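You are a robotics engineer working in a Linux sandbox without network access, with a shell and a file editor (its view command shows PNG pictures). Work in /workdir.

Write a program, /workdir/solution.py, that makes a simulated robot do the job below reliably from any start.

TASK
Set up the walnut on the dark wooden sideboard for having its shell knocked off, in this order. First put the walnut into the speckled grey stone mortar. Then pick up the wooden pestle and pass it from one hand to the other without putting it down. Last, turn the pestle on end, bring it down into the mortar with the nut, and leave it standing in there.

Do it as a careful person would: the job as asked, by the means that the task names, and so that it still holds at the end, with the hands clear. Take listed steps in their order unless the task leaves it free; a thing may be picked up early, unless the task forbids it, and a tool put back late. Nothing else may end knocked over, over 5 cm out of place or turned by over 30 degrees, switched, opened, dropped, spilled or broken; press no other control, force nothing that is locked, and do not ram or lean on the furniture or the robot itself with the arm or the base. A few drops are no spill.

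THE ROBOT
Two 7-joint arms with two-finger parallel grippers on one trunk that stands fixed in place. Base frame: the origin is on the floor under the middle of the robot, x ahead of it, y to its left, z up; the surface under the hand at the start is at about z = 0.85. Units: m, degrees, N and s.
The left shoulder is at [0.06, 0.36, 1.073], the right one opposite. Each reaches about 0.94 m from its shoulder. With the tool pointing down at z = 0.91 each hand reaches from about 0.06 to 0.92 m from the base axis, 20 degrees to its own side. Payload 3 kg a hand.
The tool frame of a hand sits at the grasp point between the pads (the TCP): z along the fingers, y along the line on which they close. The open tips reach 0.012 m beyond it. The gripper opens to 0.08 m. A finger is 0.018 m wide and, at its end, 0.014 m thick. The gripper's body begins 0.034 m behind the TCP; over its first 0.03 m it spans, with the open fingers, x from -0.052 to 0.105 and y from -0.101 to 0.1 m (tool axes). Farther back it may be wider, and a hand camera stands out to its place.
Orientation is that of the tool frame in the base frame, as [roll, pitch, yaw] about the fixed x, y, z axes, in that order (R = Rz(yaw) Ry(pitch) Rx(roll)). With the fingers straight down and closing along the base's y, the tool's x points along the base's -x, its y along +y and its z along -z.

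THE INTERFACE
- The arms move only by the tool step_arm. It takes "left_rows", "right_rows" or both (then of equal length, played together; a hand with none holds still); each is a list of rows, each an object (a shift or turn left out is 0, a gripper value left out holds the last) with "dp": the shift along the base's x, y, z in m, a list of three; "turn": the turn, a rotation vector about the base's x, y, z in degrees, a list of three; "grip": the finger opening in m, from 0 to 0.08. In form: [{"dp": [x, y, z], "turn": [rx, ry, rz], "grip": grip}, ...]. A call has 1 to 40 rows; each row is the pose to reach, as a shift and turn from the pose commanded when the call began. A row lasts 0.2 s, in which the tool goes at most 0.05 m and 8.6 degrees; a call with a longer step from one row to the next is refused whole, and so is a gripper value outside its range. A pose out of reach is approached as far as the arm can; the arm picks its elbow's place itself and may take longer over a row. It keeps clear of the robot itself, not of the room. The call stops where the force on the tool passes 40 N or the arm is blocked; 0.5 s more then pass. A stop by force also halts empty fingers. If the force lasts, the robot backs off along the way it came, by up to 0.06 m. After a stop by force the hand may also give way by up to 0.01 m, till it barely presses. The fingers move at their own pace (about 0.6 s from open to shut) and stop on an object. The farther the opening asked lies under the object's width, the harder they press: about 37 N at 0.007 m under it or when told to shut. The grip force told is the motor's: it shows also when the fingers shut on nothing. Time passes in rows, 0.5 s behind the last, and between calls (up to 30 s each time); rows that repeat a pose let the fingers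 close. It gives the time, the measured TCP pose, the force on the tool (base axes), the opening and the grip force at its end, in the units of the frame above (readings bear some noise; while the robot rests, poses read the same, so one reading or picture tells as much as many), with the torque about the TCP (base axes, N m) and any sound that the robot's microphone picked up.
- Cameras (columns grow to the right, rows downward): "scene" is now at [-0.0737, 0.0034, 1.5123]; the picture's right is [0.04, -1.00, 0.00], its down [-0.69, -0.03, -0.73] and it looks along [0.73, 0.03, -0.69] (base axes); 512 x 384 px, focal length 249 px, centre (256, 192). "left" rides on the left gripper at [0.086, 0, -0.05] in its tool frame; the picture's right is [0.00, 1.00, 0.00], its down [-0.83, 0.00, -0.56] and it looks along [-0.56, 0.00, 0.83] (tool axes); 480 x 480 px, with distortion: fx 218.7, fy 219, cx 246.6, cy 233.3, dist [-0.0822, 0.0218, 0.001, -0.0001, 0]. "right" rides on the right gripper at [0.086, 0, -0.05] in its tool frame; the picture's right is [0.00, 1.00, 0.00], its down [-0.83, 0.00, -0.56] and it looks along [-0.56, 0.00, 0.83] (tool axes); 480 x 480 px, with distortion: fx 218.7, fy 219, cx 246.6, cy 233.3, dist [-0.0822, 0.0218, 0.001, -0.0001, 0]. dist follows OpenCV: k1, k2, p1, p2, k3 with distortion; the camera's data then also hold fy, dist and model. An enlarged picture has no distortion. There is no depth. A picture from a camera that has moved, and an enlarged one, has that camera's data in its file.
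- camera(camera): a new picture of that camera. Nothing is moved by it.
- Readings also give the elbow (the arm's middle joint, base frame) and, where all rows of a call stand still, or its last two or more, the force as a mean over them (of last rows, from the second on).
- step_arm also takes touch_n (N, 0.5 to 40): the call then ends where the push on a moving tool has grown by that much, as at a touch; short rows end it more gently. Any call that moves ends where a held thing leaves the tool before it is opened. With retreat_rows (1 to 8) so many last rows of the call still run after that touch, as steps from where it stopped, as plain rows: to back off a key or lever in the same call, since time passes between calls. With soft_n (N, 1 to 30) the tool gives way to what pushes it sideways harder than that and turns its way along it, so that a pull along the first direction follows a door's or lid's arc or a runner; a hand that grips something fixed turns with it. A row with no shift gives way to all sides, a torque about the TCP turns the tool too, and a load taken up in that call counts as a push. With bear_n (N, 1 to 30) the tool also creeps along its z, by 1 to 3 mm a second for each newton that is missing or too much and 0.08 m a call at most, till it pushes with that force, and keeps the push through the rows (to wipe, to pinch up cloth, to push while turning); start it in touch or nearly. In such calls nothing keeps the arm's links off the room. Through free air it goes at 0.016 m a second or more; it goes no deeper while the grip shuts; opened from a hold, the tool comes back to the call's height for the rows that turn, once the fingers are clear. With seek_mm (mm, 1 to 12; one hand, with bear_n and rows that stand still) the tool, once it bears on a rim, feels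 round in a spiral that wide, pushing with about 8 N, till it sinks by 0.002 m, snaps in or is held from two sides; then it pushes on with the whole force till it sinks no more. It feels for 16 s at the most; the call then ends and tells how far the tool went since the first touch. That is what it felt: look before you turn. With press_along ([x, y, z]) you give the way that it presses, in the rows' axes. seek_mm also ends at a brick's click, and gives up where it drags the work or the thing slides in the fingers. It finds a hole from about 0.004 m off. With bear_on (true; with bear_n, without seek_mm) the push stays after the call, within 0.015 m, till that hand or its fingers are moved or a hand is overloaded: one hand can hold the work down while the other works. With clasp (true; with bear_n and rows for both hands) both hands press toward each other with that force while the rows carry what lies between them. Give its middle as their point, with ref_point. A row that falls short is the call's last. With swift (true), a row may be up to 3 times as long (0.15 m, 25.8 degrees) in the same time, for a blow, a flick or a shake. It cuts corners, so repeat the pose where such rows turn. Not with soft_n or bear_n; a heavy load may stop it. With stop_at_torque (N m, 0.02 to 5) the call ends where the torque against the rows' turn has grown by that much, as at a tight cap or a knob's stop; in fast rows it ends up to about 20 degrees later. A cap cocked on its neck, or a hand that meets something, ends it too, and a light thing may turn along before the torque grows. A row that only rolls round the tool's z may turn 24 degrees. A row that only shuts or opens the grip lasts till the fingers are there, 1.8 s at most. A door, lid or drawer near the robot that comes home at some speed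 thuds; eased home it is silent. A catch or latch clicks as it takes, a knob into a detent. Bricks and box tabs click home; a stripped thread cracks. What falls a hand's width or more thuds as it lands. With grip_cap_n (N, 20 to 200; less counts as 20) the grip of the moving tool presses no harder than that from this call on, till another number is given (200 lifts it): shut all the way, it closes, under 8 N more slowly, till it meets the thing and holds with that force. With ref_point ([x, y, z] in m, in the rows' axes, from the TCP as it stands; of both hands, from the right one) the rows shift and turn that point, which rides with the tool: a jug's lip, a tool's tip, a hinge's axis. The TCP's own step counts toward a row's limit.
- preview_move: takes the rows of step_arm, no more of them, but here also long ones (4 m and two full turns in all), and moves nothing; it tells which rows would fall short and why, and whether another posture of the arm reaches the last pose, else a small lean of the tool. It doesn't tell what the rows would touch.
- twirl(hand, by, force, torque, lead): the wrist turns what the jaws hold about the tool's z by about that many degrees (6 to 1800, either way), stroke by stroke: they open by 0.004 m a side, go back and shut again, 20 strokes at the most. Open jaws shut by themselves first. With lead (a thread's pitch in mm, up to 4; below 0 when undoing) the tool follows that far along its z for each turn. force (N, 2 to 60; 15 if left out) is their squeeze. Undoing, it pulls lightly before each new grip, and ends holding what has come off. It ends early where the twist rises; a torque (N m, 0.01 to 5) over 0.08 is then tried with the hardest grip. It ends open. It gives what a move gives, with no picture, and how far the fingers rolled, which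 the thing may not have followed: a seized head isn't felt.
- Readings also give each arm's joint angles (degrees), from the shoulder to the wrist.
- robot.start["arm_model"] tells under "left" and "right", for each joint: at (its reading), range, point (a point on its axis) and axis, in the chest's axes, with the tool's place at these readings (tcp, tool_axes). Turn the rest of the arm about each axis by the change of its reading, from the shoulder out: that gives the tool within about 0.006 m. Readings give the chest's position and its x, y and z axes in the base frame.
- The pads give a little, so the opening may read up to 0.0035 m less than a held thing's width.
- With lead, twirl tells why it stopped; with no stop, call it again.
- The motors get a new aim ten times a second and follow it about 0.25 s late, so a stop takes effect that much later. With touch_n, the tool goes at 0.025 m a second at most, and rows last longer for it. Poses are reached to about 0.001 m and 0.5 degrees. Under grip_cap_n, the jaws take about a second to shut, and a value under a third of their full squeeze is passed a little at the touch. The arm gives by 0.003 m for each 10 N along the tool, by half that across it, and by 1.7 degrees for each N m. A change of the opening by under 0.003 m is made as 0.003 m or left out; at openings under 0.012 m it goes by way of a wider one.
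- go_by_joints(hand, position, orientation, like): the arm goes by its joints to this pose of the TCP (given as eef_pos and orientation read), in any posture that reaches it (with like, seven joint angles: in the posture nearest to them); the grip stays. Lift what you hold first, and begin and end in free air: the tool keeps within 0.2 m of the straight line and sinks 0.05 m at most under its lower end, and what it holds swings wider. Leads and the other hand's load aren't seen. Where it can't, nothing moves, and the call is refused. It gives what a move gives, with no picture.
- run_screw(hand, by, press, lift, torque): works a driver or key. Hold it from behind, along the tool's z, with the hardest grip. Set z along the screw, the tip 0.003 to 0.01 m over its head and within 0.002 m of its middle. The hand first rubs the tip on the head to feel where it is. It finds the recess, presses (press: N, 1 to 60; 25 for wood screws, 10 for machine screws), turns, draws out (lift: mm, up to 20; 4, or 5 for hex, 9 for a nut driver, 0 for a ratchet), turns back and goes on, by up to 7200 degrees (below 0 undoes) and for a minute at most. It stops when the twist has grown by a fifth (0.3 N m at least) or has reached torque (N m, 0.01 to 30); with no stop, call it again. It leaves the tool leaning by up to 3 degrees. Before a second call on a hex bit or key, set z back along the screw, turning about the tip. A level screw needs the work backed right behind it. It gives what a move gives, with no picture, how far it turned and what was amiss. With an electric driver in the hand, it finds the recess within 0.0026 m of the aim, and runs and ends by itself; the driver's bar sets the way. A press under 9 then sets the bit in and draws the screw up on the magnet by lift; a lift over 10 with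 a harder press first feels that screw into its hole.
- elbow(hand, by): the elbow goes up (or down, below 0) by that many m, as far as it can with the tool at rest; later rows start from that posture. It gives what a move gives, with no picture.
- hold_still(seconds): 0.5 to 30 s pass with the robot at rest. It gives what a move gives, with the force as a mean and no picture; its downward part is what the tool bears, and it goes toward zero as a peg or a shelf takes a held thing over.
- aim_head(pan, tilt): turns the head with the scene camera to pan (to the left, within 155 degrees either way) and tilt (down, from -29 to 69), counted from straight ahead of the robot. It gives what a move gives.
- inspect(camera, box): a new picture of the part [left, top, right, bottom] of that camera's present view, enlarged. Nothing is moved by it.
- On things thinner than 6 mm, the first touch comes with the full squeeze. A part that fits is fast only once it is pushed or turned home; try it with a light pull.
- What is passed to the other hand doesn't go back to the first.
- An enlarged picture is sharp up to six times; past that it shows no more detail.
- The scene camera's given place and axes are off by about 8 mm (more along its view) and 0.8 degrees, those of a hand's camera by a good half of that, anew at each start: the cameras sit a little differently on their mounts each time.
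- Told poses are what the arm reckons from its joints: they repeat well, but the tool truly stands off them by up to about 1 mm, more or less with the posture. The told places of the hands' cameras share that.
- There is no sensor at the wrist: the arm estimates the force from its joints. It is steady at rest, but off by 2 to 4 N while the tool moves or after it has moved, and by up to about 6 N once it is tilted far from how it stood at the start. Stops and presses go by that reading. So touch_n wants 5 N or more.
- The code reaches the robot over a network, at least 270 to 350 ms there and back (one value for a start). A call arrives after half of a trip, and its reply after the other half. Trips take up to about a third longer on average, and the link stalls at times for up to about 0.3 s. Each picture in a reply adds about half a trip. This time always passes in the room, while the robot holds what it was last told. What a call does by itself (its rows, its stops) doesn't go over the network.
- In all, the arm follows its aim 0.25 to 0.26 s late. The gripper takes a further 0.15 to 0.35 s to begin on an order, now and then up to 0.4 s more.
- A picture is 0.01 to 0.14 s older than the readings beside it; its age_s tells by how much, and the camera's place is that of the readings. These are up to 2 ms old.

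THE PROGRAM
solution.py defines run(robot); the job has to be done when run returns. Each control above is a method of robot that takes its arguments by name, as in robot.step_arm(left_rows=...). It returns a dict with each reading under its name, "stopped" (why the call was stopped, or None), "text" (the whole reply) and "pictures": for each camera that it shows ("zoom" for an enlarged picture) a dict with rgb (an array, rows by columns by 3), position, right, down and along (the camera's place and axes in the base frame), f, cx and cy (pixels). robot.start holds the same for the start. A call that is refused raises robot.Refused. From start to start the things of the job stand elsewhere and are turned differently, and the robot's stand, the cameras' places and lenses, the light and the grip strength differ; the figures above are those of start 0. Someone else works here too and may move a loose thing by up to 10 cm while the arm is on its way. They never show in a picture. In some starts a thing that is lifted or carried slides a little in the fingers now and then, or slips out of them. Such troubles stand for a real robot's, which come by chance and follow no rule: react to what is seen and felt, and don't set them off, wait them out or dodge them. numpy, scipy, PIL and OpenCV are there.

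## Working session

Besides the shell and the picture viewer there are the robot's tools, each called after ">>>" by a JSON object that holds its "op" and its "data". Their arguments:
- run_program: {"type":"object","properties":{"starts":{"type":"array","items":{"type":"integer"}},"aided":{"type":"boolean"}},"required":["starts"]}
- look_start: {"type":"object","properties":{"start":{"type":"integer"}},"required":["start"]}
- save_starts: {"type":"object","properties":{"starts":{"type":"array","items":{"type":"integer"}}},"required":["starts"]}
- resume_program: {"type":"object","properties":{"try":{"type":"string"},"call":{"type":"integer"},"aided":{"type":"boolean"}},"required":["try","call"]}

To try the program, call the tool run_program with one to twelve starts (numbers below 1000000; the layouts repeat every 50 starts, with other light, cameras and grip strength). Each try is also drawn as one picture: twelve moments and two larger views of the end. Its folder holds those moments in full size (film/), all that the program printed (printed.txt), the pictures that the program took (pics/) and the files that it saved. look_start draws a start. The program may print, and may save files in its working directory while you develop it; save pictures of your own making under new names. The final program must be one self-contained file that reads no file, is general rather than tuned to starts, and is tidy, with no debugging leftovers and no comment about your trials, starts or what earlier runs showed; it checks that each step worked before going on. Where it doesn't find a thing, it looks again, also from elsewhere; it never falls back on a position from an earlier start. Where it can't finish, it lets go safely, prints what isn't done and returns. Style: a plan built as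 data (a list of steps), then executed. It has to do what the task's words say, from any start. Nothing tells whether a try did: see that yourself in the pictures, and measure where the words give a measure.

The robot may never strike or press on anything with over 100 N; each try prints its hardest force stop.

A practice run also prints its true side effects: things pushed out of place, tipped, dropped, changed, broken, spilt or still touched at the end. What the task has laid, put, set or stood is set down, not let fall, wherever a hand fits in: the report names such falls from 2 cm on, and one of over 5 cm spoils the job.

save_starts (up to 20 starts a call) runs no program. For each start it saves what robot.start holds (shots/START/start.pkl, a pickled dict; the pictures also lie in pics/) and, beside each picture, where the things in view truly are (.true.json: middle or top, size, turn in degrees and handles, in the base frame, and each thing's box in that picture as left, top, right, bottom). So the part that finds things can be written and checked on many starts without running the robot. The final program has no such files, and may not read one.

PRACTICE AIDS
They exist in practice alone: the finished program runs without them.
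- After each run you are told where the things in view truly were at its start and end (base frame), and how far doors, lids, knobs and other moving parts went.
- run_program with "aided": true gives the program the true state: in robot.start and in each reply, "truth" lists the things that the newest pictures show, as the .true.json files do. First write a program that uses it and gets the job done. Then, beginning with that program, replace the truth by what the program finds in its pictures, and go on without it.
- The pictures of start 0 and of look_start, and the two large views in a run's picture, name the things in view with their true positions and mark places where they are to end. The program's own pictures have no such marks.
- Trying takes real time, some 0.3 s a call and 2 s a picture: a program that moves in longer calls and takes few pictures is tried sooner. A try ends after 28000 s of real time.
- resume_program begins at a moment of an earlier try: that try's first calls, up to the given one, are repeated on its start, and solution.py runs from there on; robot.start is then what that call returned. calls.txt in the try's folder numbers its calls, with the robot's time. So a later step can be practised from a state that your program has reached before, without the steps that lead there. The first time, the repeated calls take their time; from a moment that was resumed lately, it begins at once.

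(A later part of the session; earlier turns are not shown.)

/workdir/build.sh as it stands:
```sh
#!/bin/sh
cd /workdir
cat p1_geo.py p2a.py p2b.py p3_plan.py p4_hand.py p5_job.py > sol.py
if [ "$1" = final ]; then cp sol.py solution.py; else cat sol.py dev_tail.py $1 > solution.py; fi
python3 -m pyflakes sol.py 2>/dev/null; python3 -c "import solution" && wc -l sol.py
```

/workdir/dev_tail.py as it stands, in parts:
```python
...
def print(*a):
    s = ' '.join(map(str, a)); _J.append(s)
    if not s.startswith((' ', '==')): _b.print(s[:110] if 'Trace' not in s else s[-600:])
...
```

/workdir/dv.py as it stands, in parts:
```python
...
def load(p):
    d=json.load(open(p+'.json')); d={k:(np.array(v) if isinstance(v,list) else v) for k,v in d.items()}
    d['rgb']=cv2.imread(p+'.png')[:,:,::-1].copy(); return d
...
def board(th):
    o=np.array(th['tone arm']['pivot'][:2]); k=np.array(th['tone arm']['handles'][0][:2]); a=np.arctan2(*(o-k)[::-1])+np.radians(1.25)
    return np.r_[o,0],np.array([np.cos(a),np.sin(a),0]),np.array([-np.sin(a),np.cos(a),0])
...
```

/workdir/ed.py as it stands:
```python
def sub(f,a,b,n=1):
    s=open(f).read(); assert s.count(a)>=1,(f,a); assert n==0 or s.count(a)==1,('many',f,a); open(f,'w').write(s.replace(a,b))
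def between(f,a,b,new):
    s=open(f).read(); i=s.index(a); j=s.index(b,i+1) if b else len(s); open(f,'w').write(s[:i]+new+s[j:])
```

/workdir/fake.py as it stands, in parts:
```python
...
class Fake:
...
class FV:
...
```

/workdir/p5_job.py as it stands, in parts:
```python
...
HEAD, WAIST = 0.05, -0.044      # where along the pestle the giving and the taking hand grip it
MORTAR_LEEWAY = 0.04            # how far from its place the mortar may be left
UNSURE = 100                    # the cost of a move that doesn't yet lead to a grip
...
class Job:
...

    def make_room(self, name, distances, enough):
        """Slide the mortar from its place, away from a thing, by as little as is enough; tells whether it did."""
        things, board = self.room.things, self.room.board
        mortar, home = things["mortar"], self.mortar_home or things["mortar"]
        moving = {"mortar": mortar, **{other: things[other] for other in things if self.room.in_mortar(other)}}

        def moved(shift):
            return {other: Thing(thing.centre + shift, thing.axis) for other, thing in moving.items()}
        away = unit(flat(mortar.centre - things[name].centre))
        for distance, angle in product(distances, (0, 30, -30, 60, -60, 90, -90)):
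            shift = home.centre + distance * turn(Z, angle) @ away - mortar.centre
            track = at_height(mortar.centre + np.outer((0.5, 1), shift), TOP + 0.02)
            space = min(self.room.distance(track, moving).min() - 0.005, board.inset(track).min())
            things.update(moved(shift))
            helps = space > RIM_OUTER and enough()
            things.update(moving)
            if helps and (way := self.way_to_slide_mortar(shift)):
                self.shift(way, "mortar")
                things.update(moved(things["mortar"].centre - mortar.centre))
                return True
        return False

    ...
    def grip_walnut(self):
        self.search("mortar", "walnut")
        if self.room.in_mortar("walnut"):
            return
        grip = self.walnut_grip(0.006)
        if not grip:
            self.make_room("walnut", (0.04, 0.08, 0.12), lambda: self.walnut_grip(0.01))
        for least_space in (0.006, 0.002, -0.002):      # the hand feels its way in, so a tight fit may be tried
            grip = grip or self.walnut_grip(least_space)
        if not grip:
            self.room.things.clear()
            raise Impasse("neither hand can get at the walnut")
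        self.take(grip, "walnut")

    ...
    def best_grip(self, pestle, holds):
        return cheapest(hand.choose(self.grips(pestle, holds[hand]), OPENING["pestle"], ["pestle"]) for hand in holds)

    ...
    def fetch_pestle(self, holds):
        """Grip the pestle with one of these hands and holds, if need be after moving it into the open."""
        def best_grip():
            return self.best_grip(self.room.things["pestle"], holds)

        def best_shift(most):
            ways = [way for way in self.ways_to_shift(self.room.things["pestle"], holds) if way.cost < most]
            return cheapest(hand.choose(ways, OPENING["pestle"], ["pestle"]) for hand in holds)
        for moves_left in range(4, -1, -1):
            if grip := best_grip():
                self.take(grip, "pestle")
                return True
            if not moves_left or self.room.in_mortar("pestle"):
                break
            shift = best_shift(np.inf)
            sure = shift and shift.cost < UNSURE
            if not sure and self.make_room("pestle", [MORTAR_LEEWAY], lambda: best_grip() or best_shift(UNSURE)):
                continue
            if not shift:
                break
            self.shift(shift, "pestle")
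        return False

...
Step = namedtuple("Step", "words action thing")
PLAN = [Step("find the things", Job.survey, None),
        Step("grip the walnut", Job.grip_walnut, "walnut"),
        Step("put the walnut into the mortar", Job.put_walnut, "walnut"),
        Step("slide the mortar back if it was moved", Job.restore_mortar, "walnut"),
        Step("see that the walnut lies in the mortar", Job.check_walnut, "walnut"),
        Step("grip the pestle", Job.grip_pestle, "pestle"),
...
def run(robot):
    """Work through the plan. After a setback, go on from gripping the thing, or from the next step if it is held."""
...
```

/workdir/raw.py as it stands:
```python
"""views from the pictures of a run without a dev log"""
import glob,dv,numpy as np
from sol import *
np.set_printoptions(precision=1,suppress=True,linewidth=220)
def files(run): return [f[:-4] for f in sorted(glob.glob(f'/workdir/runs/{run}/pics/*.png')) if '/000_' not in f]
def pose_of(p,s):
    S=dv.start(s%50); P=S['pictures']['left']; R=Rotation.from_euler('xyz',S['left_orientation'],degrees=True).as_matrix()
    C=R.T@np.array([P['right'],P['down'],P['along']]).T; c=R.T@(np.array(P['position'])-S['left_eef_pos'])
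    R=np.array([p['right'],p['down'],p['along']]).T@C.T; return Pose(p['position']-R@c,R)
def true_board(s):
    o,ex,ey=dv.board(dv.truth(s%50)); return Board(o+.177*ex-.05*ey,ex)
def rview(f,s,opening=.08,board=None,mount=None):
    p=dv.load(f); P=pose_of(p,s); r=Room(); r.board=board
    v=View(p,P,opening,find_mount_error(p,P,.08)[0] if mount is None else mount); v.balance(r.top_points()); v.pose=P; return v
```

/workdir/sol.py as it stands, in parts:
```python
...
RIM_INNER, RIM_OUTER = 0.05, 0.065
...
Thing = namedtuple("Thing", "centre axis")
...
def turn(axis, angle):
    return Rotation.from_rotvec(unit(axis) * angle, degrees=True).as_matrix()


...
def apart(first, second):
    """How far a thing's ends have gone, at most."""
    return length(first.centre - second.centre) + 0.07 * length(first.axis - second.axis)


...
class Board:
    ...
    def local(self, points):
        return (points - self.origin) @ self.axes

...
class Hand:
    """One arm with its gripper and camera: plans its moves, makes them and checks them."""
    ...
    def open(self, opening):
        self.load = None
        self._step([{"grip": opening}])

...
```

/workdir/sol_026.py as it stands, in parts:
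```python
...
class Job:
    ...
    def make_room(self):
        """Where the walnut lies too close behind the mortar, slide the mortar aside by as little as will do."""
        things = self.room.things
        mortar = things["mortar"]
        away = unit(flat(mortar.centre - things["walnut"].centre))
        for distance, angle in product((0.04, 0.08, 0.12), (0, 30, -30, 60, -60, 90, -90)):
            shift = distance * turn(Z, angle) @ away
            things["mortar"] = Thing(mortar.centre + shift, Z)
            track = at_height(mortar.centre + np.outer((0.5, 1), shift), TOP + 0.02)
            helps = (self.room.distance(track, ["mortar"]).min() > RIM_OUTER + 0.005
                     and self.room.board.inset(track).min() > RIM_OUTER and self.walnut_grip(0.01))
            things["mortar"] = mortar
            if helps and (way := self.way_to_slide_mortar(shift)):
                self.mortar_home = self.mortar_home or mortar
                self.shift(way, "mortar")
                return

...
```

```bash
cd /workdir; cat last.py; python3 last.py 034_start103,0.722,0.144 034_start106,0.695,0.045 034_start108,0.717,0.021 034_start109,0.808,0.128
```

```text
"""last hand pictures of tries, cropped round the mortar"""
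import sys,glob,json,re,cv2,numpy as np
rows=[]
for a in sys.argv[1:]:
    run,x,y=a.split(','); c=np.array([float(x),float(y),.92]); ims=[]
    for f in sorted(glob.glob(f'runs/{run}/pics/*.png'))[-4:]:
        im=cv2.imread(f); j=json.load(open(f[:-4]+'.json')); d=c-j['position']; l=np.array([d@j['right'],d@j['down'],d@j['along']])
        p=np.array([j['cx'],j['cy']])+j['f']*l[:2]/l[2]; k=int(min(240,j['f']/l[2]*.13)); p=np.clip(p.astype(int),k,480-k)
        im=cv2.resize(im[p[1]-k:p[1]+k,p[0]-k:p[0]+k],(260,260),interpolation=cv2.INTER_CUBIC)[::-1,::-1].copy(); cv2.putText(im,run[4:]+' '+f.split('/')[-1][:-4],(3,15),0,.45,(0,255,255),1); ims.append(im)
    rows.append(np.hstack(ims))
cv2.imwrite('v/a.jpg',np.vstack(rows))
```

View /workdir/v/a.jpg

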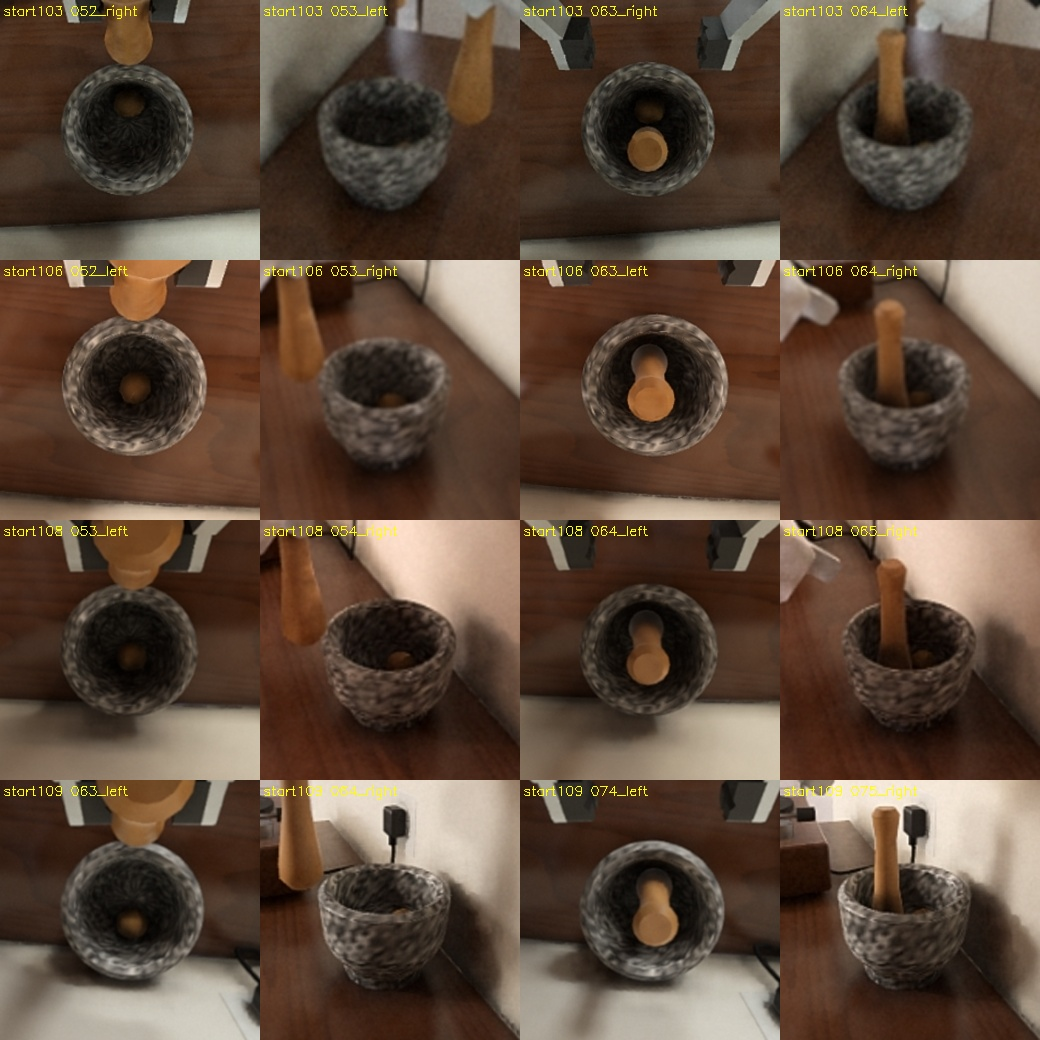

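>>> {"op": "run_program", "data": {"starts": [111,112,113,114,116,117,119,125,127,128,129]}}

```text
start 111: the program ran to its end; ended at 135 s after 54 calls; force stops 0; side effects: none; picture: runs/035_start111/film.png
truly, at the start (base frame, m): walnut middle [0.827, -0.079, 0.865], turned 43.0 degrees; mortar middle [0.76, 0.233, 0.895], turned 133.0 degrees; boxwood pestle middle [0.557, 0.302, 0.866], turned -148.0 degrees; mortar top [0.76, 0.233, 0.874], turned 133.0 degrees; tone arm middle [0.562, 0.514, 0.969], turned to 0.0 degrees (shut 0.0, open 48.0); felt polishing block middle [0.524, -0.124, 0.872], turned -85.0 degrees; beeswax tin middle [0.524, -0.003, 0.865], turned -85.0 degrees; record player plug middle [0.856, 0.437, 0.97], turned -85.0 degrees; record player knob middle [0.377, 0.506, 0.896], turned to 0.0 degrees (shut 0.0, open 90.0)
truly, at the end (base frame, m): walnut middle [0.783, 0.232, 0.891], turned 84.0 degrees; mortar middle [0.76, 0.233, 0.895], turned 133.0 degrees; boxwood pestle middle [0.745, 0.235, 0.948], turned -23.0 degrees; tone arm middle [0.562, 0.514, 0.969], turned to 0.0 degrees (shut 0.0, open 48.0); record player knob middle [0.377, 0.506, 0.896], turned to 0.0 degrees (shut 0.0, open 90.0); record platter middle [0.54, 0.716, 0.945], turned to -0.0 degrees (shut 0.0, open 360.0); record player middle [0.544, 0.671, 0.904], turned -85.0 degrees
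truly, parts that move: tone arm turns from 0 (shut) to 48 (open) degrees: 0 at the start, 0 to 0 on the way, 0 at the end; record player knob turns from 0 (shut) to 90 (open) degrees: 0 at the start, 0 to 0 on the way, 0 at the end; right sideboard drawer slides from 0 (shut) to 316 (open) mm: 0 at the start, 0 to 0 on the way, 0 at the end; middle sideboard drawer slides from 0 (shut) to 316 (open) mm: 0 at the start, 0 to 0 on the way, 0 at the end; record platter turns from 0 (shut) to 360 (open) degrees: -0 at the start, -0 to -0 on the way, -0 at the end
Done: the walnut is in the mortar, and the pestle has changed hands and stands in it.

start 112: the program ran to its end; ended at 125 s after 52 calls; force stops 0; side effects: none; picture: runs/035_start112/film.png
truly, at the start (base frame, m): walnut middle [0.725, -0.204, 0.865], turned -153.0 degrees; mortar middle [0.699, 0.019, 0.895], turned 144.0 degrees; boxwood pestle middle [0.512, 0.188, 0.866], turned -125.0 degrees; felt polishing block middle [0.517, -0.179, 0.872], turned -91.0 degrees; beeswax tin middle [0.53, -0.06, 0.865], turned -91.0 degrees; tone arm middle [0.546, 0.452, 0.969], turned to 0.0 degrees (shut 0.0, open 48.0); record player plug middle [0.829, 0.343, 0.97], turned -91.0 degrees; record player knob middle [0.361, 0.465, 0.896], turned to 0.0 degrees (shut 0.0, open 90.0)
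truly, at the end (base frame, m): walnut middle [0.715, 0.021, 0.889], turned -158.0 degrees; mortar middle [0.699, 0.019, 0.895], turned 144.0 degrees; boxwood pestle middle [0.681, 0.018, 0.948], turned -1.0 degrees; mortar top [0.699, 0.019, 0.874], turned 144.0 degrees; tone arm middle [0.546, 0.452, 0.969], turned to 0.0 degrees (shut 0.0, open 48.0); record player knob middle [0.361, 0.465, 0.896], turned to 0.0 degrees (shut 0.0, open 90.0); record platter middle [0.545, 0.655, 0.945], turned to -0.0 degrees (shut 0.0, open 360.0); record player middle [0.544, 0.61, 0.904], turned -91.0 degrees
truly, parts that move: tone arm turns from 0 (shut) to 48 (open) degrees: 0 at the start, 0 to 0 on the way, 0 at the end; record player knob turns from 0 (shut) to 90 (open) degrees: 0 at the start, 0 to 0 on the way, 0 at the end; record platter turns from 0 (shut) to 360 (open) degrees: -0 at the start, -0 to -0 on the way, -0 at the end; right sideboard drawer slides from 0 (shut) to 316 (open) mm: 0 at the start, 0 to 0 on the way, 0 at the end; middle sideboard drawer slides from 0 (shut) to 316 (open) mm: 0 at the start, 0 to 0 on the way, 0 at the end
Done: the walnut is in the mortar, and the pestle has changed hands and stands in it.

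start 113: the program ran to its end; ended at 121 s after 52 calls; force stops 0; side effects: none; picture: runs/035_start113/film.png
truly, at the start (base frame, m): walnut middle [0.627, -0.147, 0.865], turned -168.0 degrees; mortar middle [0.713, 0.043, 0.895], turned -76.0 degrees; boxwood pestle middle [0.477, 0.159, 0.866], turned -60.0 degrees; mortar top [0.713, 0.043, 0.874], turned -76.0 degrees; felt polishing block middle [0.512, -0.2, 0.872], turned -87.0 degrees; beeswax tin middle [0.516, -0.079, 0.865], turned -87.0 degrees; tone arm middle [0.531, 0.434, 0.969], turned to 0.0 degrees (shut 0.0, open 48.0); record player plug middle [0.821, 0.347, 0.97], turned -87.0 degrees; record player cord middle [0.779, 0.412, 0.87]
truly, at the end (base frame, m): walnut middle [0.732, 0.036, 0.889], turned -137.0 degrees; mortar middle [0.713, 0.043, 0.895], turned -77.0 degrees; boxwood pestle middle [0.698, 0.048, 0.948], turned 117.0 degrees; mortar top [0.713, 0.043, 0.874], turned -77.0 degrees; tone arm middle [0.531, 0.434, 0.969], turned to 0.0 degrees (shut 0.0, open 48.0); record platter middle [0.515, 0.636, 0.945], turned to -0.0 degrees (shut 0.0, open 360.0); record player knob middle [0.346, 0.433, 0.896], turned to 0.0 degrees (shut 0.0, open 90.0); record player middle [0.517, 0.592, 0.904], turned -87.0 degrees; felt polishing block middle [0.512, -0.2, 0.872], turned -87.0 degrees
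truly, parts that move: tone arm turns from 0 (shut) to 48 (open) degrees: 0 at the start, 0 to 0 on the way, 0 at the end; record player knob turns from 0 (shut) to 90 (open) degrees: 0 at the start, 0 to 0 on the way, 0 at the end; record platter turns from 0 (shut) to 360 (open) degrees: -0 at the start, -0 to -0 on the way, -0 at the end; right sideboard drawer slides from 0 (shut) to 316 (open) mm: 0 at the start, 0 to 0 on the way, 0 at the end; middle sideboard drawer slides from 0 (shut) to 316 (open) mm: 0 at the start, 0 to 0 on the way, 0 at the end
Done: the walnut is in the mortar, and the pestle has changed hands and stands in it.

start 114: the program ran to its end; ended at 137 s after 52 calls; force stops 0; side effects: none; picture: runs/035_start114/film.png
truly, at the start (base frame, m): walnut middle [0.758, -0.236, 0.865], turned -44.0 degrees; mortar middle [0.655, 0.197, 0.895], turned 79.0 degrees; boxwood pestle middle [0.487, 0.229, 0.866], turned -36.0 degrees; mortar top [0.655, 0.197, 0.874], turned 79.0 degrees; tone arm middle [0.571, 0.434, 0.969], turned to 0.0 degrees (shut 0.0, open 48.0); record player knob middle [0.387, 0.451, 0.896], turned to 0.0 degrees (shut 0.0, open 90.0); record platter middle [0.576, 0.637, 0.945], turned to -0.0 degrees (shut 0.0, open 360.0); record player middle [0.574, 0.592, 0.904], turned -93.0 degrees; record player plug middle [0.852, 0.317, 0.97], turned -93.0 degrees; beeswax tin middle [0.419, -0.107, 0.865], turned -93.0 degrees; felt polishing block middle [0.403, -0.227, 0.872], turned -93.0 degrees; record player cord middle [0.816, 0.387, 0.87]; coffee bowl middle [0.725, -0.157, 1.585], turned -93.0 degrees; middle sideboard drawer middle [0.549, 0.283, 0.722], slid to 0.0 (shut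 0.0, open 0.316)
truly, at the end (base frame, m): walnut middle [0.668, 0.21, 0.889], turned -1.0 degrees; mortar middle [0.655, 0.197, 0.895], turned 79.0 degrees; boxwood pestle middle [0.641, 0.187, 0.948], turned -92.0 degrees; tone arm middle [0.571, 0.434, 0.969], turned to 0.0 degrees (shut 0.0, open 48.0); record player knob middle [0.387, 0.451, 0.896], turned to 0.0 degrees (shut 0.0, open 90.0); record platter middle [0.576, 0.637, 0.945], turned to -0.0 degrees (shut 0.0, open 360.0); record player middle [0.574, 0.592, 0.904], turned -93.0 degrees; felt polishing block middle [0.403, -0.227, 0.872], turned -93.0 degrees
truly, parts that move: tone arm turns from 0 (shut) to 48 (open) degrees: 0 at the start, 0 to 0 on the way, 0 at the end; record player knob turns from 0 (shut) to 90 (open) degrees: 0 at the start, 0 to 0 on the way, 0 at the end; record platter turns from 0 (shut) to 360 (open) degrees: -0 at the start, -0 to -0 on the way, -0 at the end; middle sideboard drawer slides from 0 (shut) to 316 (open) mm: 0 at the start, 0 to 0 on the way, 0 at the end; right sideboard drawer slides from 0 (shut) to 316 (open) mm: 0 at the start, 0 to 0 on the way, 0 at the end
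Done: the walnut is in the mortar, and the pestle has changed hands and stands in it.

start 116: the program ran to its end; ended at 170 s after 72 calls; force stops 0; side effects: none; picture: runs/035_start116/film.png
truly, at the start (base frame, m): walnut middle [0.516, 0.01, 0.865], turned -47.0 degrees; mortar middle [0.651, 0.013, 0.895], turned 71.0 degrees; boxwood pestle middle [0.589, 0.183, 0.866], turned 174.0 degrees; mortar top [0.651, 0.013, 0.874], turned 71.0 degrees; tone arm middle [0.567, 0.446, 0.969], turned to 0.0 degrees (shut 0.0, open 48.0); record player plug middle [0.85, 0.337, 0.97], turned -91.0 degrees; felt polishing block middle [0.418, -0.144, 0.872], turned -91.0 degrees; record player knob middle [0.382, 0.458, 0.896], turned to 0.0 degrees (shut 0.0, open 90.0); beeswax tin middle [0.431, -0.024, 0.865], turned -91.0 degrees
truly, at the end (base frame, m): walnut middle [0.669, 0.013, 0.889], turned -68.0 degrees; mortar middle [0.651, 0.013, 0.895], turned 71.0 degrees; boxwood pestle middle [0.635, 0.017, 0.948], turned -81.0 degrees; mortar top [0.651, 0.013, 0.874], turned 71.0 degrees; tone arm middle [0.567, 0.446, 0.969], turned to 0.0 degrees (shut 0.0, open 48.0); record player knob middle [0.382, 0.458, 0.896], turned to 0.0 degrees (shut 0.0, open 90.0); record platter middle [0.566, 0.649, 0.945], turned to -0.0 degrees (shut 0.0, open 360.0); record player middle [0.565, 0.604, 0.904], turned -91.0 degrees
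truly, parts that move: tone arm turns from 0 (shut) to 48 (open) degrees: 0 at the start, 0 to 0 on the way, 0 at the end; record player knob turns from 0 (shut) to 90 (open) degrees: 0 at the start, 0 to 0 on the way, 0 at the end; record platter turns from 0 (shut) to 360 (open) degrees: -0 at the start, -0 to -0 on the way, -0 at the end; right sideboard drawer slides from 0 (shut) to 316 (open) mm: 0 at the start, 0 to 0 on the way, 0 at the end; middle sideboard drawer slides from 0 (shut) to 316 (open) mm: 0 at the start, 0 to 0 on the way, 0 at the end
Setback at 'put the walnut into the mortar': the walnut has left the right hand.
Setback at 'lift the pestle and pass it to the other hand': the pestle has left the right hand.
Done: the walnut is in the mortar, and the pestle has changed hands and stands in it.

start 117: the program ran to its end; ended at 298 s after 109 calls; force stops 0; side effects: mortar was pushed out of place; walnut was dropped, not set down; walnut was let fall 11 cm into its place; picture: runs/035_start117/film.png
truly, at the start (base frame, m): walnut middle [0.737, -0.216, 0.865], turned -130.0 degrees; mortar middle [0.774, 0.007, 0.895], turned -34.0 degrees; boxwood pestle middle [0.589, -0.02, 0.866], turned 9.0 degrees; tone arm middle [0.59, 0.366, 0.969], turned to 0.0 degrees (shut 0.0, open 48.0); felt polishing block middle [0.536, -0.264, 0.872], turned -96.0 degrees; record player plug middle [0.865, 0.236, 0.97], turned -96.0 degrees; beeswax tin middle [0.558, -0.145, 0.865], turned -96.0 degrees; record player knob middle [0.407, 0.392, 0.896], turned to 0.0 degrees (shut 0.0, open 90.0); record player cord middle [0.833, 0.307, 0.87]; middle sideboard drawer middle [0.561, 0.216, 0.722], slid to 0.0 (shut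 0.0, open 0.316)
truly, at the end (base frame, m): walnut middle [0.787, 0.027, 0.866], turned -35.0 degrees; mortar middle [0.742, 0.078, 0.895], turned -37.0 degrees; boxwood pestle middle [0.589, -0.02, 0.866], turned 9.0 degrees; mortar top [0.742, 0.078, 0.874], turned -37.0 degrees; record platter middle [0.605, 0.568, 0.945], turned to -0.0 degrees (shut 0.0, open 360.0); record player knob middle [0.407, 0.392, 0.896], turned to 0.0 degrees (shut 0.0, open 90.0); tone arm middle [0.59, 0.366, 0.969], turned to 0.0 degrees (shut 0.0, open 48.0); record player middle [0.601, 0.524, 0.904], turned -96.0 degrees; felt polishing block middle [0.536, -0.264, 0.872], turned -96.0 degrees
truly, parts that move: tone arm turns from 0 (shut) to 48 (open) degrees: 0 at the start, 0 to 0 on the way, 0 at the end; record player knob turns from 0 (shut) to 90 (open) degrees: 0 at the start, 0 to 0 on the way, 0 at the end; middle sideboard drawer slides from 0 (shut) to 316 (open) mm: 0 at the start, 0 to 0 on the way, 0 at the end; record platter turns from 0 (shut) to 360 (open) degrees: -0 at the start, -0 to -0 on the way, -0 at the end; right sideboard drawer slides from 0 (shut) to 316 (open) mm: 0 at the start, 0 to 0 on the way, 0 at the end
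Setback at 'grip the walnut': the walnut is 7 cm from where it was.
Setback at 'put the walnut into the mortar': the walnut has left the right hand.
Setback at 'put the walnut into the mortar': the walnut has left the left hand.
Setback at 'grip the walnut': the walnut is not to be seen.
Setback at 'grip the walnut': neither hand can get at the walnut.
Setback at 'grip the walnut': neither hand can get at the walnut.
Setback at 'grip the walnut': neither hand can get at the walnut.
Not done: grip the walnut; put the walnut into the mortar; slide the mortar back if it was moved; see that the walnut lies in the mortar; grip the pestle; lift the pestle and pass it to the other hand; stand the pestle in the mortar; see that the pestle stays standing; take the hands clear.

start 119: the program ran to its end; ended at 215 s after 85 calls; force stops 0; side effects: none; picture: runs/035_start119/film.png
truly, at the start (base frame, m): walnut middle [0.727, -0.037, 0.865], turned -5.0 degrees; mortar middle [0.811, 0.13, 0.895], turned -145.0 degrees; boxwood pestle middle [0.488, 0.198, 0.866], turned -178.0 degrees; beeswax tin middle [0.494, -0.138, 0.865], turned -95.0 degrees; tone arm middle [0.609, 0.366, 0.969], turned to 0.0 degrees (shut 0.0, open 48.0); felt polishing block middle [0.473, -0.257, 0.872], turned -95.0 degrees; record player knob middle [0.425, 0.39, 0.896], turned to 0.0 degrees (shut 0.0, open 90.0); record platter middle [0.622, 0.568, 0.945], turned to -0.0 degrees (shut 0.0, open 360.0); record player middle [0.618, 0.523, 0.904], turned -95.0 degrees; coffee bowl middle [0.785, 0.277, 1.585], turned -95.0 degrees; right sideboard drawer middle [0.548, -0.144, 0.722], slid to 0.0 (shut 0.0, open 0.316)
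truly, at the end (base frame, m): walnut middle [0.826, 0.12, 0.889], turned -12.0 degrees; mortar middle [0.811, 0.13, 0.895], turned -145.0 degrees; boxwood pestle middle [0.796, 0.138, 0.948], turned 4.0 degrees; mortar top [0.811, 0.13, 0.874], turned -145.0 degrees; record player knob middle [0.425, 0.39, 0.896], turned to 0.0 degrees (shut 0.0, open 90.0); record platter middle [0.622, 0.568, 0.945], turned to -0.0 degrees (shut 0.0, open 360.0); tone arm middle [0.609, 0.366, 0.969], turned to 0.0 degrees (shut 0.0, open 48.0); record player middle [0.618, 0.523, 0.904], turned -95.0 degrees; felt polishing block middle [0.473, -0.257, 0.872], turned -95.0 degrees
truly, parts that move: tone arm turns from 0 (shut) to 48 (open) degrees: 0 at the start, 0 to 0 on the way, 0 at the end; record player knob turns from 0 (shut) to 90 (open) degrees: 0 at the start, 0 to 0 on the way, 0 at the end; record platter turns from 0 (shut) to 360 (open) degrees: -0 at the start, -0 to -0 on the way, -0 at the end; right sideboard drawer slides from 0 (shut) to 316 (open) mm: 0 at the start, 0 to 0 on the way, 0 at the end; middle sideboard drawer slides from 0 (shut) to 316 (open) mm: 0 at the start, 0 to 0 on the way, 0 at the end; left sideboard drawer slides from 0 (shut) to 316 (open) mm: -0 at the start, -0 to -0 on the way, -0 at the end
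Setback at 'lift the pestle and pass it to the other hand': the pestle has left the right hand.
Setback at 'lift the pestle and pass it to the other hand': the pestle has left the right hand.
Setback at 'lift the pestle and pass it to the other hand': the pestle has left the right hand.
Done: the walnut is in the mortar, and the pestle has changed hands and stands in it.

start 125: the program ran to its end; ended at 257 s after 92 calls; force stops 0; side effects: none; picture: runs/035_start125/film.png
truly, at the start (base frame, m): walnut middle [0.734, 0.11, 0.865], turned 98.0 degrees; mortar middle [0.746, 0.276, 0.895], turned 58.0 degrees; boxwood pestle middle [0.533, 0.239, 0.866], turned 114.0 degrees; tone arm middle [0.585, 0.482, 0.969], turned to 0.0 degrees (shut 0.0, open 48.0); record player knob middle [0.4, 0.487, 0.896], turned to 0.0 degrees (shut 0.0, open 90.0); felt polishing block middle [0.459, -0.048, 0.872], turned -89.0 degrees; beeswax tin middle [0.467, 0.072, 0.865], turned -89.0 degrees; record platter middle [0.576, 0.685, 0.945], turned to -0.0 degrees (shut 0.0, open 360.0); record player middle [0.577, 0.64, 0.904], turned -89.0 degrees
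truly, at the end (base frame, m): walnut middle [0.763, 0.278, 0.889], turned 68.0 degrees; mortar middle [0.746, 0.276, 0.895], turned 58.0 degrees; boxwood pestle middle [0.729, 0.274, 0.948], turned -138.0 degrees; tone arm middle [0.585, 0.482, 0.969], turned to 0.0 degrees (shut 0.0, open 48.0); record player knob middle [0.4, 0.487, 0.896], turned to 0.0 degrees (shut 0.0, open 90.0); record platter middle [0.576, 0.685, 0.945], turned to -0.0 degrees (shut 0.0, open 360.0); record player middle [0.577, 0.64, 0.904], turned -89.0 degrees
truly, parts that move: tone arm turns from 0 (shut) to 48 (open) degrees: 0 at the start, 0 to 0 on the way, 0 at the end; record player knob turns from 0 (shut) to 90 (open) degrees: 0 at the start, 0 to 0 on the way, 0 at the end; record platter turns from 0 (shut) to 360 (open) degrees: -0 at the start, -0 to -0 on the way, -0 at the end; right sideboard drawer slides from 0 (shut) to 316 (open) mm: 0 at the start, 0 to 0 on the way, 0 at the end; middle sideboard drawer slides from 0 (shut) to 316 (open) mm: 0 at the start, 0 to 0 on the way, 0 at the end; left sideboard drawer slides from 0 (shut) to 316 (open) mm: -0 at the start, -0 to -0 on the way, -0 at the end
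Setback at 'grip the walnut': the walnut is 8 cm from where it was.
Setback at 'lift the pestle and pass it to the other hand': the pestle has left the right hand.
Setback at 'lift the pestle and pass it to the other hand': the pestle has left the right hand.
Done: the walnut is in the mortar, and the pestle has changed hands and stands in it.

start 127: the program ran to its end; ended at 154 s after 61 calls; force stops 0; side effects: none; picture: runs/035_start127/film.png
truly, at the start (base frame, m): walnut middle [0.638, -0.304, 0.865], turned 113.0 degrees; mortar middle [0.683, 0.146, 0.895], turned -70.0 degrees; boxwood pestle middle [0.414, 0.115, 0.866], turned -176.0 degrees; mortar top [0.683, 0.146, 0.874], turned -70.0 degrees; tone arm middle [0.57, 0.385, 0.969], turned to 0.0 degrees (shut 0.0, open 48.0); record player plug middle [0.841, 0.249, 0.97], turned -97.0 degrees; felt polishing block middle [0.318, -0.222, 0.872], turned -97.0 degrees; beeswax tin middle [0.342, -0.104, 0.865], turned -97.0 degrees; record player cord middle [0.811, 0.321, 0.87]; record player knob middle [0.387, 0.414, 0.896], turned to 0.0 degrees (shut 0.0, open 90.0); record player middle [0.583, 0.542, 0.904], turned -97.0 degrees; record platter middle [0.589, 0.587, 0.945], turned to -0.0 degrees (shut 0.0, open 360.0)
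truly, at the end (base frame, m): walnut middle [0.707, 0.147, 0.892], turned 110.0 degrees; mortar middle [0.683, 0.146, 0.895], turned -70.0 degrees; boxwood pestle middle [0.667, 0.149, 0.948], turned 76.0 degrees; tone arm middle [0.57, 0.385, 0.969], turned to 0.0 degrees (shut 0.0, open 48.0); record platter middle [0.589, 0.587, 0.945], turned to -0.0 degrees (shut 0.0, open 360.0); record player knob middle [0.387, 0.414, 0.896], turned to 0.0 degrees (shut 0.0, open 90.0); record player middle [0.583, 0.542, 0.904], turned -97.0 degrees; felt polishing block middle [0.318, -0.222, 0.872], turned -97.0 degrees
truly, parts that move: tone arm turns from 0 (shut) to 48 (open) degrees: 0 at the start, 0 to 0 on the way, 0 at the end; record player knob turns from 0 (shut) to 90 (open) degrees: 0 at the start, 0 to 0 on the way, 0 at the end; record platter turns from 0 (shut) to 360 (open) degrees: -0 at the start, -0 to -0 on the way, -0 at the end; right sideboard drawer slides from 0 (shut) to 316 (open) mm: 0 at the start, 0 to 0 on the way, 0 at the end; middle sideboard drawer slides from 0 (shut) to 316 (open) mm: 0 at the start, 0 to 0 on the way, 0 at the end
Setback at 'grip the walnut': the walnut is no longer where it was.
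Done: the walnut is in the mortar, and the pestle has changed hands and stands in it.

start 128: the program ran to its end; ended at 255 s after 99 calls; force stops 0; side effects: walnut was let fall 3 cm into its place; picture: runs/035_start128/film.png
truly, at the start (base frame, m): walnut middle [0.689, -0.227, 0.865], turned 43.0 degrees; mortar middle [0.817, 0.018, 0.895], turned -92.0 degrees; boxwood pestle middle [0.746, 0.181, 0.866], turned -69.0 degrees; felt polishing block middle [0.617, -0.246, 0.872], turned -92.0 degrees; tone arm middle [0.619, 0.387, 0.969], turned to 0.0 degrees (shut 0.0, open 48.0); beeswax tin middle [0.632, -0.126, 0.865], turned -92.0 degrees; record player knob middle [0.434, 0.401, 0.896], turned to 0.0 degrees (shut 0.0, open 90.0); coffee bowl middle [0.781, -0.202, 1.585], turned -92.0 degrees
truly, at the end (base frame, m): walnut middle [0.839, 0.019, 0.889], turned 57.0 degrees; mortar middle [0.817, 0.018, 0.895], turned -92.0 degrees; boxwood pestle middle [0.801, 0.017, 0.948], turned 100.0 degrees; mortar top [0.817, 0.018, 0.874], turned -92.0 degrees; record player knob middle [0.434, 0.401, 0.896], turned to 0.0 degrees (shut 0.0, open 90.0); record platter middle [0.621, 0.589, 0.945], turned to -0.0 degrees (shut 0.0, open 360.0); tone arm middle [0.619, 0.387, 0.969], turned to 0.0 degrees (shut 0.0, open 48.0); record player middle [0.619, 0.545, 0.904], turned -92.0 degrees; felt polishing block middle [0.617, -0.246, 0.872], turned -92.0 degrees
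truly, parts that move: tone arm turns from 0 (shut) to 48 (open) degrees: 0 at the start, 0 to 0 on the way, 0 at the end; record player knob turns from 0 (shut) to 90 (open) degrees: 0 at the start, 0 to 0 on the way, 0 at the end; record platter turns from 0 (shut) to 360 (open) degrees: -0 at the start, -0 to -0 on the way, -0 at the end; right sideboard drawer slides from 0 (shut) to 316 (open) mm: 0 at the start, 0 to 0 on the way, 0 at the end; middle sideboard drawer slides from 0 (shut) to 316 (open) mm: 0 at the start, 0 to 0 on the way, 0 at the end
Setback at 'lift the pestle and pass it to the other hand': the pestle has left the left hand.
Setback at 'stand the pestle in the mortar': the pestle has left the right hand.
Setback at 'grip the pestle': the pestle has left the right hand.
Done: the walnut is in the mortar, and the pestle has changed hands and stands in it.

start 129: the program ran to its end; ended at 128 s after 54 calls; force stops 0; side effects: none; picture: runs/035_start129/film.png
truly, at the start (base frame, m): walnut middle [0.612, -0.254, 0.865], turned 136.0 degrees; mortar middle [0.711, -0.091, 0.895], turned 74.0 degrees; boxwood pestle middle [0.699, 0.129, 0.866], turned -70.0 degrees; felt polishing block middle [0.496, -0.216, 0.872], turned -93.0 degrees; tone arm middle [0.588, 0.412, 0.969], turned to 0.0 degrees (shut 0.0, open 48.0); beeswax tin middle [0.512, -0.097, 0.865], turned -93.0 degrees; coffee bowl middle [0.761, 0.162, 1.585], turned -93.0 degrees; coffee bowl middle [0.745, -0.177, 1.585], turned -93.0 degrees
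truly, at the end (base frame, m): walnut middle [0.728, -0.089, 0.889], turned 113.0 degrees; mortar middle [0.711, -0.091, 0.895], turned 74.0 degrees; boxwood pestle middle [0.694, -0.094, 0.948], turned -77.0 degrees; tone arm middle [0.588, 0.412, 0.969], turned to 0.0 degrees (shut 0.0, open 48.0); record player knob middle [0.404, 0.429, 0.896], turned to 0.0 degrees (shut 0.0, open 90.0); record platter middle [0.592, 0.615, 0.945], turned to -0.0 degrees (shut 0.0, open 360.0); record player middle [0.59, 0.57, 0.904], turned -93.0 degrees; felt polishing block middle [0.496, -0.216, 0.872], turned -93.0 degrees
truly, parts that move: tone arm turns from 0 (shut) to 48 (open) degrees: 0 at the start, 0 to 0 on the way, 0 at the end; record player knob turns from 0 (shut) to 90 (open) degrees: 0 at the start, 0 to 0 on the way, 0 at the end; record platter turns from 0 (shut) to 360 (open) degrees: -0 at the start, -0 to -0 on the way, -0 at the end; right sideboard drawer slides from 0 (shut) to 316 (open) mm: 0 at the start, 0 to 0 on the way, 0 at the end; middle sideboard drawer slides from 0 (shut) to 316 (open) mm: 0 at the start, 0 to 0 on the way, 0 at the end
Done: the walnut is in the mortar, and the pestle has changed hands and stands in it.
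```

```bash
cd /workdir; awk '{printf "%s:%s ", $1, substr($4,1,1)}' runs/035_start117/calls.txt; echo; cat > t_117.py <<'E'
from raw import *
import cv2
F=files('035_start117'); ims=[]
for f in F[2:26]:
    p=dv.load(f); P=pose_of(p,17); im=cv2.resize(cv2.imread(f+'.png')[:400][::-1,::-1],(228,190),interpolation=cv2.INTER_AREA)
    cv2.putText(im,f.split('/')[-1][:5]+' %d %d %d'%tuple(P.p*1000),(3,13),0,.42,(0,0,255),1); ims.append(im)
cv2.imwrite('v/a.jpg',np.vstack([np.hstack(ims[i:i+6]) for i in range(0,24,6)])); print(len(F))
E
python3 t_117.py
```

```text
1:s 2:c 3:s 4:c 5:s 6:s 7:c 8:s 9:c 10:h 11:s 12:s 13:c 14:s 15:c 16:s 17:s 18:s 19:h 20:s 21:c 22:s 23:s 24:c 25:s 26:c 27:s 28:s 29:c 30:s 31:s 32:c 33:s 34:c 35:s 36:s 37:s 38:s 39:s 40:c 41:s 42:c 43:s 44:c 45:s 46:s 47:s 48:s 49:h 50:s 51:c 52:s 53:s 54:c 55:s 56:c 57:s 58:c 59:s 60:s 61:c 62:s 63:c 64:s 65:s 66:c 67:s 68:c 69:s 70:c 71:s 72:e 73:s 74:c 75:h 76:s 77:c 78:s 79:s 80:c 81:s 82:c 83:s 84:c 85:h 86:s 87:c 88:s 89:e 90:s 91:c 92:s 93:c 94:s 95:s 96:c 97:h 98:s 99:c 100:s 101:s 102:c 103:s 104:c 105:s 106:s 107:c 108:h 109:s 
37
```

View /workdir/v/a.jpg

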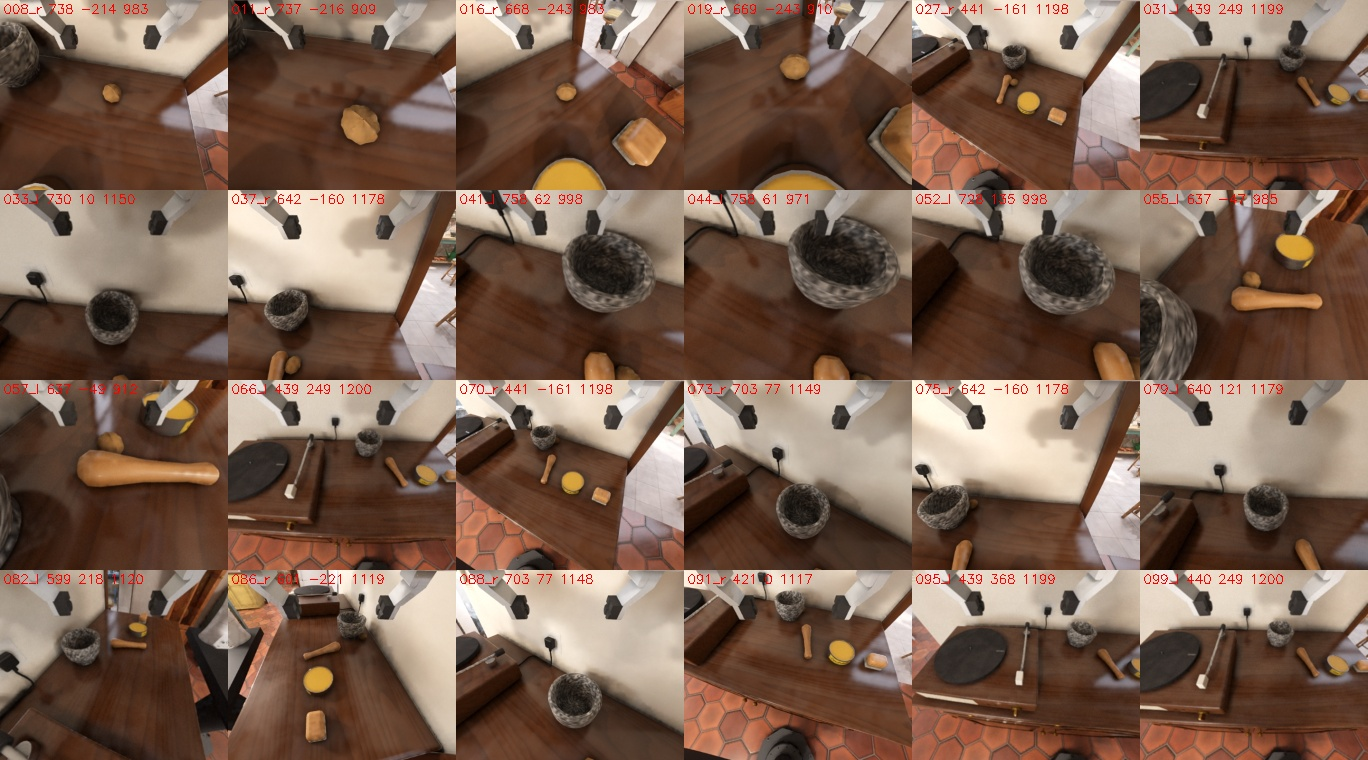

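```bash
cd /workdir && cat > t_117b.py <<'E'
import sys,numpy as np
src=open('fake.py').read().split("V=len(sys.argv)==2")[0]; exec(src); V=0
F=Fake(17); home=F.T['mortar']; F.T['mortar']=Thing(np.array([.742,.078,.895]),Z); F.T['walnut']=Thing(np.array([.787,.027,.8655]),Z)
sol.Hand.look=lambda h:FV(); sol.find_board=lambda v:F.board; sol.Hand.past_load=lambda h,v:v; sol.fit=lambda v,n,t,*a,**k:(F.T[n],1)
sol.find_things=lambda v,b,w:{k:(t,1) for k,t in F.T.items() if k in w}; sol.MOST_SETBACKS=5
sol.find_nut_in_mortar=lambda *a:F.T['walnut']; sol.find_held_pestle=sol.find_pestle_in_mortar=lambda *a:F.T['pestle']
sol.PLAN.insert(1,Step('x',lambda j:setattr(j,'mortar_home',home),None)); print({k:np.round(F.board.local(t.centre)[:2]*1000) for k,t in F.T.items()})
sol.run(F); print(' | '.join(F.log),F.T['mortar'].centre-home.centre)
E
python3 t_117b.py | cut -c1-200; python3 - <<'E'
from ed import sub
sub('p5_job.py','''    def make_room(self, name, distances, enough):
        """Slide the mortar from its place, away from a thing, by as little as is enough; tells whether it did."""
''','''    def make_room(self, name, enough, leeway=np.inf):
        """Slide the mortar away from a thing by as little as is enough; tells whether it did."""
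''')
sub('p5_job.py','''product(distances, (0, 30, -30, 60, -60, 90, -90)):
            shift = home.centre + distance * turn(Z, angle) @ away - mortar.centre
''','''product((0.04, 0.08, 0.12), (0, 30, -30, 60, -60, 90, -90)):
            shift = distance * turn(Z, angle) @ away
''')
sub('p5_job.py','helps = space > RIM_OUTER and enough()','helps = space > RIM_OUTER and apart(things["mortar"], home) < leeway and enough()')
sub('p5_job.py','self.make_room("walnut", (0.04, 0.08, 0.12), lambda','self.make_room("walnut", lambda')
sub('p5_job.py','self.make_room("pestle", [MORTAR_LEEWAY], lambda: best_grip() or best_shift(UNSURE))','self.make_room("pestle", lambda: best_grip() or best_shift(UNSURE), MORTAR_LEEWAY)')
sub('p5_job.py','MORTAR_LEEWAY = 0.04  ','MORTAR_LEEWAY = 0.045 ')
E
./build.sh; python3 t_117b.py | cut -c1-260
```

```text
{'walnut': array([ -51., -266.]), 'pestle': array([-244., -333.]), 'mortar': array([-101., -220.]), 'tin': array([-262., -460.]), 'block': array([-272., -581.])}
Setback at 'grip the walnut': neither hand can get at the walnut.
Not done: grip the walnut; put the walnut into the mortar; slide the mortar back if it was moved; see that the walnut lies in the mortar; grip the pestle; lift the pestle and pass it to the other hand
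 [-0.03  0.07  0.  ]
1660 sol.py
{'walnut': array([ -51., -266.]), 'pestle': array([-244., -333.]), 'mortar': array([-101., -220.]), 'tin': array([-262., -460.]), 'block': array([-272., -581.])}
Done: the walnut is in the mortar, and the pestle has changed hands and stands in it.
Lm sl180 lee51 | rel0 lee55 | Lw sl-170 lee32 | rel0 lee63 | Lm sl180 lee64 | rel0 lee38 | Rp sl66 lee43 | Lp sl-48 lee16 | W0.36/0.6 | rel48 lee39 | elb [-0.  0. -0.]
```

```bash
cd /workdir && cat build.sh && (timeout 500 python3 fake.py 46 47 | tail -20); ./build.sh final; awk 'length>120' solution.py; wc solution.py; diff sol_033.py solution.py
```

```text
#!/bin/sh
cd /workdir
cat p1_geo.py p2a.py p2b.py p3_plan.py p4_hand.py p5_job.py > sol.py
if [ "$1" = final ]; then cp sol.py solution.py; else cat sol.py dev_tail.py $1 > solution.py; fi
python3 -m pyflakes sol.py 2>/dev/null; python3 -c "import solution" && wc -l sol.py
46 138s cpu16 Rw sl180 lee47 | rel0 lee60 | Lm sl180 lee70 | rel0 lee63 | L hook+1:25 | Lp sl102 lee27 | Rp sl-35 lee43 | W0.30/0.1 | rel35 lee32 | elb 
1660 sol.py
 1660  9461 83496 solution.py
1041c1041
< MORTAR_LEEWAY = 0.04            # how far from its place the mortar may be left
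---
> MORTAR_LEEWAY = 0.045           # how far from its place the mortar may be left
1299,1300c1299,1300
<     def make_room(self, name, distances, enough):
<         """Slide the mortar from its place, away from a thing, by as little as is enough; tells whether it did."""
---
>     def make_room(self, name, enough, leeway=np.inf):
>         """Slide the mortar away from a thing by as little as is enough; tells whether it did."""
1308,1309c1308,1309
<         for distance, angle in product(distances, (0, 30, -30, 60, -60, 90, -90)):
<             shift = home.centre + distance * turn(Z, angle) @ away - mortar.centre
---
>         for distance, angle in product((0.04, 0.08, 0.12), (0, 30, -30, 60, -60, 90, -90)):
>             shift = distance * turn(Z, angle) @ away
1313c1313
<             helps = space > RIM_OUTER and enough()
---
>             helps = space > RIM_OUTER and apart(things["mortar"], home) < leeway and enough()
1370c1370
<             self.make_room("walnut", (0.04, 0.08, 0.12), lambda: self.walnut_grip(0.01))
---
>             self.make_room("walnut", lambda: self.walnut_grip(0.01))
1464c1464
<             if not sure and self.make_room("pestle", [MORTAR_LEEWAY], lambda: best_grip() or best_shift(UNSURE)):
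---
>             if not sure and self.make_room("pestle", lambda: best_grip() or best_shift(UNSURE), MORTAR_LEEWAY):
```

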